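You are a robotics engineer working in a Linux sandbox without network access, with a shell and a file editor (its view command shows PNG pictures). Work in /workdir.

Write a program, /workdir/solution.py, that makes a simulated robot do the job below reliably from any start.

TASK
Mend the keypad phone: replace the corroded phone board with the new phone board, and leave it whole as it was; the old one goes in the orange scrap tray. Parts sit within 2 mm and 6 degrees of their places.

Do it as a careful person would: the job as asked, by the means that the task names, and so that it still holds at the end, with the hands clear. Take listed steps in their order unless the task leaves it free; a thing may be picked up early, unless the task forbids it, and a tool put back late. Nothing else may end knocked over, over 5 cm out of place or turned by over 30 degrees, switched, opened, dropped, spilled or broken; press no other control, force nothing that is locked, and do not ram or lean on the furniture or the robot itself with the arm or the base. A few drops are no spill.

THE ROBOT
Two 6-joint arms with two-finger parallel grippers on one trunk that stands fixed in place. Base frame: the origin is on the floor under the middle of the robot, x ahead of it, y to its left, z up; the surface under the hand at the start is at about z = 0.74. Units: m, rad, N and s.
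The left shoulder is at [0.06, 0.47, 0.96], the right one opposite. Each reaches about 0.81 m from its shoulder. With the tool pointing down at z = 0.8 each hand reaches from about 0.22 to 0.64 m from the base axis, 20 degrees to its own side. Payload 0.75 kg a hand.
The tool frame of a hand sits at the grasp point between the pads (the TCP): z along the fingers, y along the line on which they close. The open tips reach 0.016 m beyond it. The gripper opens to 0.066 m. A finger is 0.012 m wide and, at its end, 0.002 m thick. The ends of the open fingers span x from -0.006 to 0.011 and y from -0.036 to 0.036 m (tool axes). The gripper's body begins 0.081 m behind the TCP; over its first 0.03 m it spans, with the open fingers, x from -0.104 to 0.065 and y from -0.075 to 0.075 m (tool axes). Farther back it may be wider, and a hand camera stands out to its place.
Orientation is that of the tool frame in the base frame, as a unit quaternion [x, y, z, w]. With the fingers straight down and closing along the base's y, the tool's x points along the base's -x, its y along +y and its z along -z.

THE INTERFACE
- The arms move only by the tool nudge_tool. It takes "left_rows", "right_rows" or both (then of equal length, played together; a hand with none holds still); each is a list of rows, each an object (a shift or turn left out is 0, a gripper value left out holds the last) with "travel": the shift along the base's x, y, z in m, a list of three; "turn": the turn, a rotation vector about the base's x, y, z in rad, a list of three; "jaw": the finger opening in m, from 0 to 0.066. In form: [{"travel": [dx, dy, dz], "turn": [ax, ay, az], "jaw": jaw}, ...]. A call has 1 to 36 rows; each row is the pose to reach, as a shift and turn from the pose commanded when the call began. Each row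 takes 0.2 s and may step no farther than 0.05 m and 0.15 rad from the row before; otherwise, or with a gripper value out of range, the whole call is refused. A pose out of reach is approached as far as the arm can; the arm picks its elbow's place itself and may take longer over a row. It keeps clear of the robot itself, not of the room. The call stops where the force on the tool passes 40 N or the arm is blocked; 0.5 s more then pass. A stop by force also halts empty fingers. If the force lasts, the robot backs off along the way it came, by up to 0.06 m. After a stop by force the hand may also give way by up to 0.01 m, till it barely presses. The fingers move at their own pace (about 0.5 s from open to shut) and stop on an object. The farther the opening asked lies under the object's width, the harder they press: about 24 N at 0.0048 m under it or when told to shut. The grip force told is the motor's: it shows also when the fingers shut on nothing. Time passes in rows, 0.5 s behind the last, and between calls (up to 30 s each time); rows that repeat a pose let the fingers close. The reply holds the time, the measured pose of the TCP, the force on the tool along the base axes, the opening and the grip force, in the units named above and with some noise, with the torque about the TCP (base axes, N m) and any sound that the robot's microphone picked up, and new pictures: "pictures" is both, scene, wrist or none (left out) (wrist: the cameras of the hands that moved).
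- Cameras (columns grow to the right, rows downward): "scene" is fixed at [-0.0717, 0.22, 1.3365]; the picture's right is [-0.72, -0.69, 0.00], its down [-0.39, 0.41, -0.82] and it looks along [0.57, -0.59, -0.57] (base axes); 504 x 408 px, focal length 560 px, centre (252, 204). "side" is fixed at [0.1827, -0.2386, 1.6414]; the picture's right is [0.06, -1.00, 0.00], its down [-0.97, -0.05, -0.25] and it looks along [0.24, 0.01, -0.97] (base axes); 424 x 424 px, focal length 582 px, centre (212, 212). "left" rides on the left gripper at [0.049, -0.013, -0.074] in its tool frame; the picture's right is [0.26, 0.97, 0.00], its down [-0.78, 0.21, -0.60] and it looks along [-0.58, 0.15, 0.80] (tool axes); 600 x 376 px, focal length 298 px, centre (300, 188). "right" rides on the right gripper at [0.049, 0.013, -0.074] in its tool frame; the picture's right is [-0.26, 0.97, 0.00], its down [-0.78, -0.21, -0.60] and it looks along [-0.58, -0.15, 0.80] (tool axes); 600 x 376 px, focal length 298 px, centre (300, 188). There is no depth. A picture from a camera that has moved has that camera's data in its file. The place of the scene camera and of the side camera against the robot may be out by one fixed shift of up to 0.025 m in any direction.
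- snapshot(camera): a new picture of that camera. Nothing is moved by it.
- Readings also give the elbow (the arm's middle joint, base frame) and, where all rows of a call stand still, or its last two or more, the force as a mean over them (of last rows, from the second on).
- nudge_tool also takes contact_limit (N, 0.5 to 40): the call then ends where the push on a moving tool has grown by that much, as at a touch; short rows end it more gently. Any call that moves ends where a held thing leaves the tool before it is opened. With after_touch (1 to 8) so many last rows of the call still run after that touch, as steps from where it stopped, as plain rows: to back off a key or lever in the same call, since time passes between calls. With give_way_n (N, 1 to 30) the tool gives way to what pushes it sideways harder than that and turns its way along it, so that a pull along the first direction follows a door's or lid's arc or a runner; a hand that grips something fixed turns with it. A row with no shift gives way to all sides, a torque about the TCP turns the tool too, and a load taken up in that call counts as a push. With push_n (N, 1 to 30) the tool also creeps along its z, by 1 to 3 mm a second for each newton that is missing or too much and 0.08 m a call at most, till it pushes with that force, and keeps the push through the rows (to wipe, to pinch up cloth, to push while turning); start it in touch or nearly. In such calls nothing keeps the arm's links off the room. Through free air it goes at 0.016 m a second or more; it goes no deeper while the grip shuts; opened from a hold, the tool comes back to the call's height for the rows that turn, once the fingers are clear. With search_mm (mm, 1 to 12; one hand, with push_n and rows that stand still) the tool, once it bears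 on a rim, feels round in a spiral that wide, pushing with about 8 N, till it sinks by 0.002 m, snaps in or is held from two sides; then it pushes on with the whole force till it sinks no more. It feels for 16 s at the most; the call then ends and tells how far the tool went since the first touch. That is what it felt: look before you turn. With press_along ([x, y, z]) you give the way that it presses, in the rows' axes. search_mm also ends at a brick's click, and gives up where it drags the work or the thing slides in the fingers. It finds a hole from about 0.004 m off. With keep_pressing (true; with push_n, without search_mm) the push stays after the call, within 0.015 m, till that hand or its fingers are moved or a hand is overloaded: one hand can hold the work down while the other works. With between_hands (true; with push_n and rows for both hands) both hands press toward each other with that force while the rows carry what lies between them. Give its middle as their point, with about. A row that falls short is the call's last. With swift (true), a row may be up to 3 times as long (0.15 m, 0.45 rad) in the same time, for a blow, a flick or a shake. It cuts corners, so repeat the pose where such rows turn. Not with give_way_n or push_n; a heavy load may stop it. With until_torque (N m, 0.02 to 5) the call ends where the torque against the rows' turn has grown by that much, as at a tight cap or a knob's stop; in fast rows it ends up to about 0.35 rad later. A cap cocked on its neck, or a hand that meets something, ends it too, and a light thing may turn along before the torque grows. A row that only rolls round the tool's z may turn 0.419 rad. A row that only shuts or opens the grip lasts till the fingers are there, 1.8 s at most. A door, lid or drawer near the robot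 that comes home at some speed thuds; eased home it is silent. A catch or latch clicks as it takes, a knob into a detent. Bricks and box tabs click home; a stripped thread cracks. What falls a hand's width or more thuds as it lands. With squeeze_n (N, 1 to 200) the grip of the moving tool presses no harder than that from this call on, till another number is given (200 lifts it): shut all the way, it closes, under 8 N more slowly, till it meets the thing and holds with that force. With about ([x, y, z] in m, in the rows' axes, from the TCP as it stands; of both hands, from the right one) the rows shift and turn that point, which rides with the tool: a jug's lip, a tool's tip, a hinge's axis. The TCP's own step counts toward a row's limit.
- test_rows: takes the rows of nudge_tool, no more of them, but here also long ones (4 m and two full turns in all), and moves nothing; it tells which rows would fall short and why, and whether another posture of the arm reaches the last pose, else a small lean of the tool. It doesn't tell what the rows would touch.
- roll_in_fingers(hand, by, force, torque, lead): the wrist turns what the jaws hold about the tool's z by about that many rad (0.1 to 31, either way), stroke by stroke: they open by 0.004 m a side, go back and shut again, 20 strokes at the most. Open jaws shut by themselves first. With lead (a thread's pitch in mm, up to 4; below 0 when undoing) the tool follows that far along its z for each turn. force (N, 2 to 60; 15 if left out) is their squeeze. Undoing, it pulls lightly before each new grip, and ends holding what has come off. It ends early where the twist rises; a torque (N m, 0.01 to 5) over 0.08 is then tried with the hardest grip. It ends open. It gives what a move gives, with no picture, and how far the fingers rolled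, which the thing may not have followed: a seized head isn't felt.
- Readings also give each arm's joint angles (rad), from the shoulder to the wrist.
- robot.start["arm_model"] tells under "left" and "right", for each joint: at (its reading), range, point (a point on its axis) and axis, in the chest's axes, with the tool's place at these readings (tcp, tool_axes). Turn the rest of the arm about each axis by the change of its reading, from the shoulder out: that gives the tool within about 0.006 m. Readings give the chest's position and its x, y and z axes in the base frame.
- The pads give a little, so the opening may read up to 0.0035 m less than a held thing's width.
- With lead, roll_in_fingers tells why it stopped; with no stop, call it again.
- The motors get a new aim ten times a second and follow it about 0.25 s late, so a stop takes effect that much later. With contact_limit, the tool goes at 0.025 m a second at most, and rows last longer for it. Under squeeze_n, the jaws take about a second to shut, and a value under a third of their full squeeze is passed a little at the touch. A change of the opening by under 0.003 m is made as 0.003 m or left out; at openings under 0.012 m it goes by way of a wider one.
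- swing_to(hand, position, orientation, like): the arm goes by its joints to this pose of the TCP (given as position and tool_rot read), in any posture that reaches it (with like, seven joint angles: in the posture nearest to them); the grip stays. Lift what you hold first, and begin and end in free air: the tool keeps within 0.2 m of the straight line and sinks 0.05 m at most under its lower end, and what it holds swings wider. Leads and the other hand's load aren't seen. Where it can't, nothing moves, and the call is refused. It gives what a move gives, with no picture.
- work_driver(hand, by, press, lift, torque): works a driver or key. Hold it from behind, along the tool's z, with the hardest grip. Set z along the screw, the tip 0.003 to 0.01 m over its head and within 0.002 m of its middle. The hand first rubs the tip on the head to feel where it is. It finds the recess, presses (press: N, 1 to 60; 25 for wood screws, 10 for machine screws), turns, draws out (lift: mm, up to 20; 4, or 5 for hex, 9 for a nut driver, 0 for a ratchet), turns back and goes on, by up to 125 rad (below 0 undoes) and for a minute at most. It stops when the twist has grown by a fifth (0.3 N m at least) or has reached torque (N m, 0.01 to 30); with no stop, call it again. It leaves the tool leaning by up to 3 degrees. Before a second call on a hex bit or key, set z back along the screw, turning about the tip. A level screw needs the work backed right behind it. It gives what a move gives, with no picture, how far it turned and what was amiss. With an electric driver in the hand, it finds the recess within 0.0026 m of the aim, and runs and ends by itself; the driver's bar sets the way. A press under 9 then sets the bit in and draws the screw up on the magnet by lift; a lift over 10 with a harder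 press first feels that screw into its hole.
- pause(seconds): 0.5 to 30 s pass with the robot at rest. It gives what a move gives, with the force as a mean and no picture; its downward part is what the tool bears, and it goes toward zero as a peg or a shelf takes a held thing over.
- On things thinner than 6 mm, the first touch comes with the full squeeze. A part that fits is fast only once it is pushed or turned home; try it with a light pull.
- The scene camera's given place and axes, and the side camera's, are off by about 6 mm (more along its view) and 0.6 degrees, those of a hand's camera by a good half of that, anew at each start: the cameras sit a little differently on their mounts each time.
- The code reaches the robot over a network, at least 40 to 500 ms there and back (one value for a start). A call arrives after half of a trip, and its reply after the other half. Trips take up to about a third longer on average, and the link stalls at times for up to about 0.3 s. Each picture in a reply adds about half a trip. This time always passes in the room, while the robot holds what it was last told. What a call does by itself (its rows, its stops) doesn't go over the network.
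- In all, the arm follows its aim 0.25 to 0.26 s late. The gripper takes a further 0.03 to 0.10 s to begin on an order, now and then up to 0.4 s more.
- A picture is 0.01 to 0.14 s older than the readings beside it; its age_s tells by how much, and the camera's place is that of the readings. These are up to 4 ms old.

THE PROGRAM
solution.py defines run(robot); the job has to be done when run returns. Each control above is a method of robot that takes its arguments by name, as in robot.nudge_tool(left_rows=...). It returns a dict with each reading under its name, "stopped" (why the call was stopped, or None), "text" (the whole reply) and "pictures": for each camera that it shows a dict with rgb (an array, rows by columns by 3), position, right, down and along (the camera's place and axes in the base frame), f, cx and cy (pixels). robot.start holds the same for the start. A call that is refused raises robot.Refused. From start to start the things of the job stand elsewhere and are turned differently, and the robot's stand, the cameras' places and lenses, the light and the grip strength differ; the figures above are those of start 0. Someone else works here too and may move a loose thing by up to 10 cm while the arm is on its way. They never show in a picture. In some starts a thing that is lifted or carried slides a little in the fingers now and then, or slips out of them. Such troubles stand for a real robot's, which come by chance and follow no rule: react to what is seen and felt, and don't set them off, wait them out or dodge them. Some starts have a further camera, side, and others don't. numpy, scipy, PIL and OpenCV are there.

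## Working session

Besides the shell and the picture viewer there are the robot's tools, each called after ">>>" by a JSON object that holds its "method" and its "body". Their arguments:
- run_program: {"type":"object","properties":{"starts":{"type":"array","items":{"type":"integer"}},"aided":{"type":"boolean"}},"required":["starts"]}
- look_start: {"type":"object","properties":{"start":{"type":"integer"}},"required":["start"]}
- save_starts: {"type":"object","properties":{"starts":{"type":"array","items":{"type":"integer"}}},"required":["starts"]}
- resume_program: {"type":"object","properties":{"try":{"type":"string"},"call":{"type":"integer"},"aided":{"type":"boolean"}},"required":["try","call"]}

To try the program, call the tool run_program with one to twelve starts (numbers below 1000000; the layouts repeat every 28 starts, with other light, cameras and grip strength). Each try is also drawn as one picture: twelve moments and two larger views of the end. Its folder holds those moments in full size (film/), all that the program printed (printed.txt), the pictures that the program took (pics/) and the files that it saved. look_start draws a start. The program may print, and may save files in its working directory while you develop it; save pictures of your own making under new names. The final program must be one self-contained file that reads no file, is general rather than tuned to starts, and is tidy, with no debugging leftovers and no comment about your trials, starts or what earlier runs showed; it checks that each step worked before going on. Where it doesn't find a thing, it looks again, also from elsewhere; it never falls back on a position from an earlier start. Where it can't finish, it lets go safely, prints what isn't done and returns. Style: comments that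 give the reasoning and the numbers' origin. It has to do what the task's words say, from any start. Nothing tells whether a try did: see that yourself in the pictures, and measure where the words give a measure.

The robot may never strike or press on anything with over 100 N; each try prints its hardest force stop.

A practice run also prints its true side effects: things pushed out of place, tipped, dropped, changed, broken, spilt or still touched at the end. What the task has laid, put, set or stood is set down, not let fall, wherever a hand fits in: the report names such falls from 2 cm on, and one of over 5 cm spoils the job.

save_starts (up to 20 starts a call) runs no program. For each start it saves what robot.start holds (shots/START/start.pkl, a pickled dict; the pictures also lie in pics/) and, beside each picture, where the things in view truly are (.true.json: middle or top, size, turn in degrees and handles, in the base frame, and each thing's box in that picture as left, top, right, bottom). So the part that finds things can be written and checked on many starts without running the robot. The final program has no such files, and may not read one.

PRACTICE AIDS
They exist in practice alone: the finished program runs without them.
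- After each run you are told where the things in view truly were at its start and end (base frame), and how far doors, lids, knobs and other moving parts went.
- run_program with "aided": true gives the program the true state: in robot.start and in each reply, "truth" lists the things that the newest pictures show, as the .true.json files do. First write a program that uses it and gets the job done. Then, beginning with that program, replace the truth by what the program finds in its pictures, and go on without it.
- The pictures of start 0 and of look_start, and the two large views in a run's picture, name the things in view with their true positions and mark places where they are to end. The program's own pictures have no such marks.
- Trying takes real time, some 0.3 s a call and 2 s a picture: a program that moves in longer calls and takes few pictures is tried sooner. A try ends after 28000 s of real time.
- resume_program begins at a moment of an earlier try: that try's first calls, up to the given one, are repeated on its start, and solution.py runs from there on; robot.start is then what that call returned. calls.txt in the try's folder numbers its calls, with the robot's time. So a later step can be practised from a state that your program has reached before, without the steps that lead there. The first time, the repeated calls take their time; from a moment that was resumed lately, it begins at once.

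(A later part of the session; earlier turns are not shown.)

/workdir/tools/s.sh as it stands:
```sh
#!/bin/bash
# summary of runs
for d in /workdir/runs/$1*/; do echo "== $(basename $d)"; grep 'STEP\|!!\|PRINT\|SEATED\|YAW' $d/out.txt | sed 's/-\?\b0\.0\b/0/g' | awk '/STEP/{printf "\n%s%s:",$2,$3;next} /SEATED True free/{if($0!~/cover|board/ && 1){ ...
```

>>> {"method": "run_program", "body": {"starts": [11,12,13,14,15,16,17,18]}}

```text
start 11: the program ran to its end; ended at 775 s after 662 calls; force stops 0; side effects: none; picture: runs/024_start11/film.png
truly, at the start (base frame, m): new phone board middle [0.488, -0.155, 0.755], turned -95.0 degrees; small phone screen middle [0.467, -0.245, 0.782], turned -90.0 degrees; black keypad middle [0.418, -0.245, 0.783], turned -90.0 degrees; red front cover middle [0.445, -0.245, 0.78], turned -90.0 degrees; scrap top [0.445, -0.05, 0.744], turned -90.0 degrees; woofer middle [0.315, 0.105, 0.756], turned -90.0 degrees; orange scrap tray middle [0.445, -0.05, 0.751], turned -90.0 degrees; woofer middle [0.405, 0.105, 0.756], turned -90.0 degrees; blue board rest middle [0.487, -0.155, 0.746], turned -95.0 degrees; grey parts rest middle [0.43, -0.35, 0.746], turned -90.0 degrees; tweeter middle [0.49, 0.105, 0.752], turned -90.0 degrees; green parts rest middle [0.43, -0.425, 0.746], turned -90.0 degrees; phone holder middle [0.445, -0.245, 0.762], turned -90.0 degrees; grey front panel middle [0.405, 0.197, 0.748], turned -90.0 degrees; phone leaflet middle [0.63, -0.206, 0.887], turned -90.0 degrees; brown speaker cabinet middle [0.405, 0.3, 0.771], turned -90.0 degrees
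truly, at the end (base frame, m): new phone board middle [0.445, -0.246, 0.779], turned -90.0 degrees; small phone screen middle [0.467, -0.245, 0.782], turned -90.0 degrees; black keypad middle [0.417, -0.246, 0.783], turned -90.0 degrees; red front cover middle [0.445, -0.245, 0.78], turned -90.0 degrees; scrap top [0.445, -0.048, 0.744], turned -90.0 degrees; phone holder middle [0.445, -0.245, 0.762], turned -90.0 degrees; blue board rest middle [0.487, -0.155, 0.746], turned -95.0 degrees; grey parts rest middle [0.43, -0.35, 0.746], turned -90.0 degrees; phone leaflet middle [0.63, -0.206, 0.887], turned -90.0 degrees; green parts rest middle [0.43, -0.425, 0.746], turned -90.0 degrees; orange scrap tray middle [0.445, -0.048, 0.751], turned -90.0 degrees; woofer middle [0.315, 0.105, 0.756], turned -90.0 degrees; brown speaker cabinet middle [0.405, 0.3, 0.771], turned -90.0 degrees; grey front panel middle [0.405, 0.197, 0.748], turned -90.0 degrees; woofer middle [0.405, 0.105, 0.756], turned -90.0 degrees; tweeter middle [0.49, 0.105, 0.752], turned -90.0 degrees
the earpiece is not seen in the fingers
a move was stopped: stopped in row 6 (right hand): the held thing left the tool; the comma
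not in its seat: earpiece
calls 662 pics 123 536s

start 12: the program ran to its end; ended at 680 s after 554 calls; force stops 0; side effects: none; picture: runs/024_start12/film.png
truly, at the start (base frame, m): new phone board middle [0.425, -0.138, 0.755], turned -78.0 degrees; small phone screen middle [0.467, -0.245, 0.782], turned -90.0 degrees; black keypad middle [0.418, -0.245, 0.783], turned -90.0 degrees; red front cover middle [0.445, -0.245, 0.78], turned -90.0 degrees; scrap top [0.445, -0.05, 0.744], turned -90.0 degrees; woofer middle [0.315, 0.105, 0.756], turned -90.0 degrees; woofer middle [0.405, 0.105, 0.756], turned -90.0 degrees; orange scrap tray middle [0.445, -0.05, 0.751], turned -90.0 degrees; blue board rest middle [0.424, -0.138, 0.746], turned -78.0 degrees; tweeter middle [0.49, 0.105, 0.752], turned -90.0 degrees; grey front panel middle [0.405, 0.197, 0.748], turned -90.0 degrees; green parts rest middle [0.43, -0.425, 0.746], turned -90.0 degrees; phone holder middle [0.445, -0.245, 0.762], turned -90.0 degrees; grey parts rest middle [0.43, -0.35, 0.746], turned -90.0 degrees; phone leaflet middle [0.624, -0.256, 0.887], turned -89.0 degrees; brown speaker cabinet middle [0.405, 0.3, 0.771], turned -90.0 degrees
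truly, at the end (base frame, m): new phone board middle [0.446, -0.245, 0.779], turned -89.0 degrees; small phone screen middle [0.467, -0.244, 0.782], turned -89.0 degrees; black keypad middle [0.417, -0.245, 0.783], turned -90.0 degrees; red front cover middle [0.445, -0.245, 0.78], turned -91.0 degrees; corroded phone board middle [0.445, -0.047, 0.747], turned -92.0 degrees; scrap top [0.445, -0.05, 0.744], turned -90.0 degrees; phone holder middle [0.445, -0.245, 0.762], turned -90.0 degrees; grey parts rest middle [0.43, -0.35, 0.746], turned -90.0 degrees; blue board rest middle [0.424, -0.138, 0.746], turned -78.0 degrees; phone leaflet middle [0.624, -0.256, 0.887], turned -89.0 degrees; green parts rest middle [0.43, -0.425, 0.746], turned -90.0 degrees; orange scrap tray middle [0.445, -0.05, 0.751], turned -90.0 degrees; woofer middle [0.315, 0.105, 0.756], turned -90.0 degrees; brown speaker cabinet middle [0.405, 0.3, 0.771], turned -90.0 degrees; grey front panel middle [0.405, 0.197, 0.748], turned -90.0 degrees; woofer middle [0.405, 0.105, 0.756], turned -90.0 degrees
a move was stopped: stopped in row 3 (right hand): the held thing left the tool; the comma
the screen is not seen under the fingers
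a move was stopped: stopped in row 5 (right hand): the held thing left the tool; the comma
calls 554 pics 102 470s

start 13: the program ran to its end; ended at 568 s after 432 calls; force stops 0; side effects: none; picture: runs/024_start13/film.png
truly, at the start (base frame, m): new phone board middle [0.395, -0.15, 0.755], turned -87.0 degrees; small phone screen middle [0.467, -0.245, 0.782], turned -90.0 degrees; black keypad middle [0.418, -0.245, 0.783], turned -90.0 degrees; red front cover middle [0.445, -0.245, 0.78], turned -90.0 degrees; scrap top [0.445, -0.05, 0.744], turned -90.0 degrees; orange scrap tray middle [0.445, -0.05, 0.751], turned -90.0 degrees; woofer middle [0.315, 0.105, 0.756], turned -90.0 degrees; woofer middle [0.405, 0.105, 0.756], turned -90.0 degrees; blue board rest middle [0.394, -0.15, 0.746], turned -87.0 degrees; tweeter middle [0.49, 0.105, 0.752], turned -90.0 degrees; grey front panel middle [0.405, 0.197, 0.748], turned -90.0 degrees; phone holder middle [0.445, -0.245, 0.762], turned -90.0 degrees; grey parts rest middle [0.43, -0.35, 0.746], turned -90.0 degrees; green parts rest middle [0.43, -0.425, 0.746], turned -90.0 degrees; brown speaker cabinet middle [0.405, 0.3, 0.771], turned -90.0 degrees; phone leaflet middle [0.626, -0.292, 0.887], turned -90.0 degrees
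truly, at the end (base frame, m): new phone board middle [0.446, -0.245, 0.779], turned -90.0 degrees; small phone screen middle [0.466, -0.245, 0.782], turned -89.0 degrees; black keypad middle [0.417, -0.245, 0.783], turned -90.0 degrees; red front cover middle [0.445, -0.245, 0.78], turned -90.0 degrees; corroded phone board middle [0.448, -0.053, 0.747], turned -89.0 degrees; scrap top [0.445, -0.052, 0.744], turned -90.0 degrees; phone holder middle [0.445, -0.245, 0.762], turned -90.0 degrees; grey parts rest middle [0.43, -0.35, 0.746], turned -90.0 degrees; blue board rest middle [0.394, -0.15, 0.746], turned -87.0 degrees; phone leaflet middle [0.626, -0.292, 0.887], turned -90.0 degrees; green parts rest middle [0.43, -0.425, 0.746], turned -90.0 degrees; orange scrap tray middle [0.445, -0.052, 0.751], turned -90.0 degrees; woofer middle [0.315, 0.105, 0.756], turned -90.0 degrees; brown speaker cabinet middle [0.405, 0.3, 0.771], turned -90.0 degrees; grey front panel middle [0.405, 0.197, 0.748], turned -90.0 degrees; woofer middle [0.405, 0.105, 0.756], turned -90.0 degrees
calls 432 pics 89 388s

start 14: the program ran to its end; ended at 389 s after 242 calls; force stops 0; side effects: none; picture: runs/024_start14/film.png
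truly, at the start (base frame, m): new phone board middle [0.415, -0.147, 0.755], turned -82.0 degrees; small phone screen middle [0.467, -0.245, 0.782], turned -90.0 degrees; black keypad middle [0.418, -0.245, 0.783], turned -90.0 degrees; red front cover middle [0.445, -0.245, 0.78], turned -90.0 degrees; scrap top [0.445, -0.05, 0.744], turned -90.0 degrees; woofer middle [0.315, 0.105, 0.756], turned -90.0 degrees; orange scrap tray middle [0.445, -0.05, 0.751], turned -90.0 degrees; woofer middle [0.405, 0.105, 0.756], turned -90.0 degrees; blue board rest middle [0.414, -0.147, 0.746], turned -82.0 degrees; tweeter middle [0.49, 0.105, 0.752], turned -90.0 degrees; grey front panel middle [0.405, 0.197, 0.748], turned -90.0 degrees; grey parts rest middle [0.43, -0.35, 0.746], turned -90.0 degrees; green parts rest middle [0.43, -0.425, 0.746], turned -90.0 degrees; phone holder middle [0.445, -0.245, 0.762], turned -90.0 degrees; brown speaker cabinet middle [0.405, 0.3, 0.771], turned -90.0 degrees; phone leaflet middle [0.621, -0.257, 0.887], turned -93.0 degrees
truly, at the end (base frame, m): new phone board middle [0.415, -0.147, 0.755], turned -82.0 degrees; small phone screen middle [0.467, -0.245, 0.782], turned -90.0 degrees; earpiece middle [0.43, -0.257, 0.782], turned -92.0 degrees; black keypad middle [0.381, -0.35, 0.756], turned -90.0 degrees; red front cover middle [0.423, -0.425, 0.758], turned -90.0 degrees; corroded phone board middle [0.445, -0.245, 0.779], turned -90.0 degrees; scrap top [0.445, -0.05, 0.744], turned -90.0 degrees; blue board rest middle [0.414, -0.147, 0.746], turned -82.0 degrees; phone holder middle [0.445, -0.245, 0.762], turned -90.0 degrees; orange scrap tray middle [0.445, -0.05, 0.751], turned -90.0 degrees; phone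 leaflet middle [0.621, -0.257, 0.887], turned -93.0 degrees; grey parts rest middle [0.43, -0.35, 0.746], turned -90.0 degrees; woofer middle [0.315, 0.105, 0.756], turned -90.0 degrees; woofer middle [0.405, 0.105, 0.756], turned -90.0 degrees; brown speaker cabinet middle [0.405, 0.3, 0.771], turned -90.0 degrees; grey front panel middle [0.405, 0.197, 0.748], turned -90.0 degrees
a move was stopped: stopped in row 6 (right hand): the held thing left the tool; the comma
the earpiece is not seen under the fingers
the earpiece is not seen from near by
the earpiece is not seen under the fingers
the earpiece is not seen from near by
the earpiece is not seen under the fingers
the earpiece is not seen from near by
the earpiece is not seen from near by
FAILED Mishap('the earpiece is not seen from near by')
calls 242 pics 64 242s

start 15: the program ran to its end; ended at 601 s after 468 calls; force stops 0; side effects: none; picture: runs/024_start15/film.png
truly, at the start (base frame, m): new phone board middle [0.433, -0.142, 0.755], turned -103.0 degrees; small phone screen middle [0.467, -0.245, 0.782], turned -90.0 degrees; black keypad middle [0.418, -0.245, 0.783], turned -90.0 degrees; red front cover middle [0.445, -0.245, 0.78], turned -90.0 degrees; scrap top [0.445, -0.05, 0.744], turned -90.0 degrees; woofer middle [0.315, 0.105, 0.756], turned -90.0 degrees; woofer middle [0.405, 0.105, 0.756], turned -90.0 degrees; orange scrap tray middle [0.445, -0.05, 0.751], turned -90.0 degrees; blue board rest middle [0.432, -0.142, 0.746], turned -103.0 degrees; green parts rest middle [0.43, -0.425, 0.746], turned -90.0 degrees; grey parts rest middle [0.43, -0.35, 0.746], turned -90.0 degrees; tweeter middle [0.49, 0.105, 0.752], turned -90.0 degrees; grey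 front panel middle [0.405, 0.197, 0.748], turned -90.0 degrees; phone holder middle [0.445, -0.245, 0.762], turned -90.0 degrees; phone leaflet middle [0.627, -0.291, 0.887], turned -91.0 degrees; brown speaker cabinet middle [0.405, 0.3, 0.771], turned -90.0 degrees
truly, at the end (base frame, m): new phone board middle [0.446, -0.245, 0.779], turned -90.0 degrees; small phone screen middle [0.467, -0.245, 0.782], turned -90.0 degrees; black keypad middle [0.418, -0.245, 0.783], turned -90.0 degrees; red front cover middle [0.445, -0.245, 0.78], turned -90.0 degrees; corroded phone board middle [0.446, -0.05, 0.747], turned -89.0 degrees; scrap top [0.445, -0.05, 0.744], turned -90.0 degrees; phone holder middle [0.445, -0.245, 0.762], turned -90.0 degrees; blue board rest middle [0.432, -0.142, 0.746], turned -103.0 degrees; grey parts rest middle [0.43, -0.35, 0.746], turned -90.0 degrees; phone leaflet middle [0.627, -0.291, 0.887], turned -91.0 degrees; green parts rest middle [0.43, -0.425, 0.746], turned -90.0 degrees; orange scrap tray middle [0.445, -0.05, 0.751], turned -90.0 degrees; woofer middle [0.315, 0.105, 0.756], turned -90.0 degrees; brown speaker cabinet middle [0.405, 0.3, 0.771], turned -90.0 degrees; grey front panel middle [0.405, 0.197, 0.748], turned -90.0 degrees; woofer middle [0.405, 0.105, 0.756], turned -90.0 degrees
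calls 468 pics 89 410s

start 16: the program ran to its end; ended at 621 s after 531 calls; force stops 0; side effects: none; picture: runs/024_start16/film.png
truly, at the start (base frame, m): new phone board middle [0.429, -0.146, 0.755], turned -90.0 degrees; small phone screen middle [0.517, -0.245, 0.782], turned -90.0 degrees; black keypad middle [0.468, -0.245, 0.783], turned -90.0 degrees; red front cover middle [0.495, -0.245, 0.78], turned -90.0 degrees; scrap top [0.495, -0.05, 0.744], turned -90.0 degrees; woofer middle [0.365, 0.105, 0.756], turned -90.0 degrees; woofer middle [0.455, 0.105, 0.756], turned -90.0 degrees; orange scrap tray middle [0.495, -0.05, 0.751], turned -90.0 degrees; blue board rest middle [0.428, -0.146, 0.746], turned -90.0 degrees; grey front panel middle [0.455, 0.197, 0.748], turned -90.0 degrees; tweeter middle [0.54, 0.105, 0.752], turned -90.0 degrees; brown speaker cabinet middle [0.455, 0.3, 0.771], turned -90.0 degrees; grey parts rest middle [0.48, -0.35, 0.746], turned -90.0 degrees; phone holder middle [0.495, -0.245, 0.762], turned -90.0 degrees; green parts rest middle [0.48, -0.425, 0.746], turned -90.0 degrees; phone leaflet middle [0.673, -0.218, 0.887], turned -88.0 degrees
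truly, at the end (base frame, m): new phone board middle [0.496, -0.245, 0.779], turned -90.0 degrees; small phone screen middle [0.517, -0.245, 0.782], turned -90.0 degrees; black keypad middle [0.468, -0.246, 0.783], turned -90.0 degrees; red front cover middle [0.495, -0.245, 0.78], turned -90.0 degrees; corroded phone board middle [0.497, -0.052, 0.747], turned -89.0 degrees; scrap top [0.495, -0.052, 0.744], turned -89.0 degrees; phone holder middle [0.495, -0.245, 0.762], turned -90.0 degrees; grey parts rest middle [0.48, -0.35, 0.746], turned -90.0 degrees; phone leaflet middle [0.673, -0.218, 0.887], turned -88.0 degrees; blue board rest middle [0.428, -0.146, 0.746], turned -90.0 degrees; green parts rest middle [0.48, -0.425, 0.746], turned -90.0 degrees; orange scrap tray middle [0.495, -0.052, 0.751], turned -89.0 degrees; woofer middle [0.365, 0.105, 0.756], turned -90.0 degrees; brown speaker cabinet middle [0.455, 0.3, 0.771], turned -90.0 degrees; grey front panel middle [0.455, 0.197, 0.748], turned -90.0 degrees; woofer middle [0.455, 0.105, 0.756], turned -90.0 degrees
calls 531 pics 97 450s

start 17: the program ran to its end; ended at 782 s after 500 calls; force stops 0; side effects: none; picture: runs/024_start17/film.png
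truly, at the start (base frame, m): new phone board middle [0.41, -0.145, 0.755], turned -90.0 degrees; small phone screen middle [0.467, -0.245, 0.782], turned -90.0 degrees; black keypad middle [0.418, -0.245, 0.783], turned -90.0 degrees; red front cover middle [0.445, -0.245, 0.78], turned -90.0 degrees; scrap top [0.445, -0.05, 0.744], turned -90.0 degrees; woofer middle [0.315, 0.105, 0.756], turned -90.0 degrees; woofer middle [0.405, 0.105, 0.756], turned -90.0 degrees; orange scrap tray middle [0.445, -0.05, 0.751], turned -90.0 degrees; blue board rest middle [0.409, -0.145, 0.746], turned -90.0 degrees; tweeter middle [0.49, 0.105, 0.752], turned -90.0 degrees; grey front panel middle [0.405, 0.197, 0.748], turned -90.0 degrees; grey parts rest middle [0.43, -0.35, 0.746], turned -90.0 degrees; green parts rest middle [0.43, -0.425, 0.746], turned -90.0 degrees; phone leaflet middle [0.624, -0.16, 0.887], turned -93.0 degrees; phone holder middle [0.445, -0.245, 0.762], turned -90.0 degrees; brown speaker cabinet middle [0.405, 0.3, 0.771], turned -90.0 degrees
truly, at the end (base frame, m): new phone board middle [0.445, -0.245, 0.779], turned -90.0 degrees; small phone screen middle [0.466, -0.246, 0.782], turned -90.0 degrees; black keypad middle [0.417, -0.245, 0.783], turned -90.0 degrees; red front cover middle [0.445, -0.245, 0.78], turned -90.0 degrees; corroded phone board middle [0.445, -0.051, 0.747], turned -90.0 degrees; scrap top [0.445, -0.05, 0.744], turned -90.0 degrees; phone holder middle [0.445, -0.245, 0.762], turned -90.0 degrees; grey parts rest middle [0.43, -0.35, 0.746], turned -90.0 degrees; blue board rest middle [0.409, -0.145, 0.746], turned -90.0 degrees; phone leaflet middle [0.624, -0.16, 0.887], turned -93.0 degrees; green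 parts rest middle [0.43, -0.425, 0.746], turned -90.0 degrees; orange scrap tray middle [0.445, -0.05, 0.751], turned -90.0 degrees; woofer middle [0.315, 0.105, 0.756], turned -90.0 degrees; brown speaker cabinet middle [0.405, 0.3, 0.771], turned -90.0 degrees; grey front panel middle [0.405, 0.197, 0.748], turned -90.0 degrees; woofer middle [0.405, 0.105, 0.756], turned -90.0 degrees
calls 500 pics 88 492s

start 18: the program ran to its end; ended at 723 s after 561 calls; force stops 0; side effects: none; picture: runs/024_start18/film.png
truly, at the start (base frame, m): new phone board middle [0.456, -0.156, 0.755], turned -88.0 degrees; small phone screen middle [0.467, -0.245, 0.782], turned -90.0 degrees; black keypad middle [0.418, -0.245, 0.783], turned -90.0 degrees; red front cover middle [0.445, -0.245, 0.78], turned -90.0 degrees; scrap top [0.445, -0.05, 0.744], turned -90.0 degrees; woofer middle [0.315, 0.105, 0.756], turned -90.0 degrees; green parts rest middle [0.43, -0.425, 0.746], turned -90.0 degrees; orange scrap tray middle [0.445, -0.05, 0.751], turned -90.0 degrees; woofer middle [0.405, 0.105, 0.756], turned -90.0 degrees; grey parts rest middle [0.43, -0.35, 0.746], turned -90.0 degrees; blue board rest middle [0.455, -0.156, 0.746], turned -88.0 degrees; phone holder middle [0.445, -0.245, 0.762], turned -90.0 degrees; phone leaflet middle [0.617, -0.301, 0.887], turned -87.0 degrees; tweeter middle [0.49, 0.105, 0.752], turned -90.0 degrees; grey front panel middle [0.405, 0.197, 0.748], turned -90.0 degrees; brown speaker cabinet middle [0.405, 0.3, 0.771], turned -90.0 degrees
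truly, at the end (base frame, m): new phone board middle [0.446, -0.245, 0.779], turned -90.0 degrees; small phone screen middle [0.467, -0.245, 0.782], turned -90.0 degrees; black keypad middle [0.418, -0.245, 0.783], turned -90.0 degrees; red front cover middle [0.445, -0.245, 0.78], turned -90.0 degrees; corroded phone board middle [0.445, -0.051, 0.747], turned -89.0 degrees; scrap top [0.445, -0.05, 0.744], turned -90.0 degrees; phone holder middle [0.445, -0.245, 0.762], turned -90.0 degrees; blue board rest middle [0.455, -0.156, 0.746], turned -88.0 degrees; grey parts rest middle [0.43, -0.35, 0.746], turned -90.0 degrees; phone leaflet middle [0.617, -0.301, 0.887], turned -87.0 degrees; green parts rest middle [0.43, -0.425, 0.746], turned -90.0 degrees; orange scrap tray middle [0.445, -0.05, 0.751], turned -90.0 degrees; woofer middle [0.315, 0.105, 0.756], turned -90.0 degrees; brown speaker cabinet middle [0.405, 0.3, 0.771], turned -90.0 degrees; grey front panel middle [0.405, 0.197, 0.748], turned -90.0 degrees; woofer middle [0.405, 0.105, 0.756], turned -90.0 degrees
calls 561 pics 102 491s
```

```bash
cd /workdir
tools/s.sh 024 | grep -v '^[0-4][a-z]*:\( <!! [0-9]* pop None>\)\?$' | cut -c1-420
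```

```text
== 024_start11
 <YAW 1.75>
2earpiece: <PRINT c126 the earpiece is not seen in the fingers>
5new: T 0.88 [-0.2 -0.4 0.2|-0.5 -0.5 0.3]; T free 0.50 [0.6 0.1 0.2|0.1 -0.3 0.3];
6screen: T -0.38 [-0.1 0 -0.5|0.1 0.4 0]; f-0.2
7earpiece: T -0.50 [0 -0.2 -0.5|0.1 -0.4 0]; f-0.0 f-0.0
8keypad: f0.0 f-0.0 <!! 454 None stopped in row 6 (right hand): the held thing left the too> <PRINT c454 a move was stopped: stopped in row 6 (right hand): the held> f0.0 f-0.0 T 1.00 [-0.6 -0.5 0.9|0 0.2 0.1]; f0.1 f1.0 <PRINT c514 not in its seat: earpiece>
9earpiece: f-0.1 f1.1 T -0.52 [-0.6 0.2 -0.6|-0.2 0.7 0]; f-0.1 f1.0 f-0.0
10front: f-0.1 f0.2 f-0.0 T 1.61 [-0.5 -0.1 0.6|-0.3 0.8 -0.2]; T free 1.59 [-0.6 -0.1 0.7|0.1 0.8 -0.3];
11front: <!! 660 snap None> <PRINT c662 calls 662 pics 123 536s>
== 024_start12
 <YAW -1.13>
3screen: <!! 155 None stopped in row 3 (right hand): the held thing left the too> <PRINT c155 a move was stopped: stopped in row 3 (right hand): the held> <PRINT c172 the screen is not seen under the fingers>
4old: <!! 270 None stopped in row 5 (right hand): the held thing left the too> <PRINT c270 a move was stopped: stopped in row 5 (right hand): the held>
5new: T -0.25 [-0.5 -0.7 -0.5|-0.1 -0.2 0]; T free -0.14 [0.6 -0.4 -0.2|0.2 0 0.2];
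6screen: F 1.24 [-0.1 -0.4 0.7|0.2 1.4 -0.2]; T -0.10 [0 -0.2 -0.4|-0.1 0.6 -0.2]; f-0.1
7earpiece: T -0.83 [-0.5 0.1 -1.0|-0.6 0.4 0]; f-0.0 f-0.0
8keypad: f0.3 f-0.0 T 0.76 [-0.4 -0.4 0.6|0.2 -0.1 0.1]; f0.2 f-0.0 f1.0
9front: T 1.09 [-0.2 0.1 0.9|0.1 0.1 -0.1]; T free 1.36 [0.6 -0.1 1.0|-0.2 0.3 -0.6];
10front: <!! 552 snap None> <PRINT c554 calls 554 pics 102 470s>
== 024_start13
 <YAW -1.78>
5new: T 0.11 [-1.0 -0.9 -0.2|-0.6 -0.1 0.2]; T free 0.19 [0.4 -0.1 -0.1|0.1 -0.2 0.4];
6screen: T 0.13 [-0.2 -0.3 -0.2|-0.6 0.3 0]; f-0.2
7earpiece: T -0.92 [-0.7 0.1 -0.9|-0.1 0.2 0.4]; f0.0 f-0.0
8keypad: f0.0 f-0.0 T 1.09 [-0.9 0 0.6|-0.2 -0.9 -0.3]; f-0.0 f-0.0 f0.1
9front: T 1.65 [-0.4 -0.1 0.8|-0.3 0.7 -0.2]; T free 0.35 [0.6 -0.4 -0.1|0.7 0.2 -0.5];
10front: <!! 430 snap None> <PRINT c432 calls 432 pics 89 388s>
== 024_start14
 <YAW -4.59>
2earpiece: <!! 96 None stopped in row 6 (right hand): the held thing left the tool> <PRINT c96 a move was stopped: stopped in row 6 (right hand): the held > <PRINT c118 the earpiece is not seen under the fingers> <PRINT c144 the earpiece is not seen from near by> <PRINT c151 the earpiece is not seen under the fingers> <PRINT c177 the earpiece is not seen from near by> <PRINT c190 the earpiece is not seen under the fi
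== 024_start15
 <YAW 0.33>
5new: T -0.02 [-0.9 -0.9 -0.3|-0.2 -0.2 0]; T free -0.06 [-0.1 0.5 -0.5|0.5 -0.2 0.1];
6screen: T 0.14 [0.6 0 0|-0.4 0.1 0.3]; f-0.2
7earpiece: T -0.87 [-0.2 -0.3 -0.9|-0.2 0.4 0.7]; f0.2 f-0.0
8keypad: f0.0 f0.0 T 0.02 [-0.6 -0.4 -0.3|0.6 0.2 0]; f0.3 f-0.0 f0.9
9front: T 0.74 [0 -0.1 0.5|0.4 0 -0.2]; T free 1.21 [0.8 0 0.9|-0.1 0.2 -0.3];
10front: <!! 466 snap None> <PRINT c468 calls 468 pics 89 410s>
== 024_start16
 <YAW 2.49>
5new: T -0.40 [-0.6 -0.5 -0.6|-0.4 0 0.2]; T free 0.03 [0.1 0.2 -0.4|0.5 -0.2 0.2];
6screen: T -0.04 [-0.1 -0.3 -0.2|-0.2 0.2 0]; f-0.1
7earpiece: T -0.17 [0.1 0 -0.2|-0.2 0 -0.4]; f0.1 f-0.0
8keypad: f0.1 f-0.0 T -0.05 [-0.4 -0.5 -0.1|0 0.2 -0.1]; f-0.1 f-0.0 f0.2
9front: T 1.27 [0 0 0.7|-0.1 0.5 0]; T free 0.38 [0.6 -0.5 -0.1|0.6 -0.2 -0.2];
10front: <!! 529 snap None> <PRINT c531 calls 531 pics 97 450s>
== 024_start17
 <YAW 3.69>
5new: T 0.05 [-0.8 -0.5 0|0.1 0 0.4]; T free 0.03 [0.4 -0.2 -0.1|0.3 0 0.5];
6screen: T -0.25 [-0.2 -0.3 -0.4|-0.2 0.3 0]; f-0.4
7earpiece: T -0.82 [0.1 0 -0.9|-0.4 0.4 0.3]; f-0.2 f-0.0
8keypad: f0.1 f-0.0 T -0.02 [-0.3 -0.5 -0.1|0 0.2 0.1]; f-0.1 f-0.0 f0.1
9front: T 0.91 [-0.7 -0.2 0.5|0.4 0.2 0]; T free 0.19 [0.5 -0.5 -0.2|0.7 0.1 -0.2];
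10front: <!! 498 snap None> <PRINT c500 calls 500 pics 88 492s>
== 024_start18
 <YAW -0.91>
5new: T 0.72 [-0.7 -0.6 0.5|-0.5 0 -0.1]; T free 0.17 [0.6 0.4 0|0.3 -0.1 0.2];
6screen: T -0.09 [-0.2 -0.3 -0.4|-0.6 0.2 0.1]; f-0.3
7earpiece: T -0.62 [-0.4 0.1 -0.6|-0.1 0.1 0]; f-0.1 f-0.0
8keypad: f-0.1 f-0.0 T 0.04 [-0.5 -0.6 -0.1|0 0.3 0.1]; f0.1 f-0.0 f0.5
9front: T 1.04 [0.1 0.4 0.7|0.3 0.3 0.1]; T free 1.39 [0.3 -0.3 1.0|-0.2 0.3 -0.5];
10front: <!! 559 snap None> <PRINT c561 calls 561 pics 102 491s>
```

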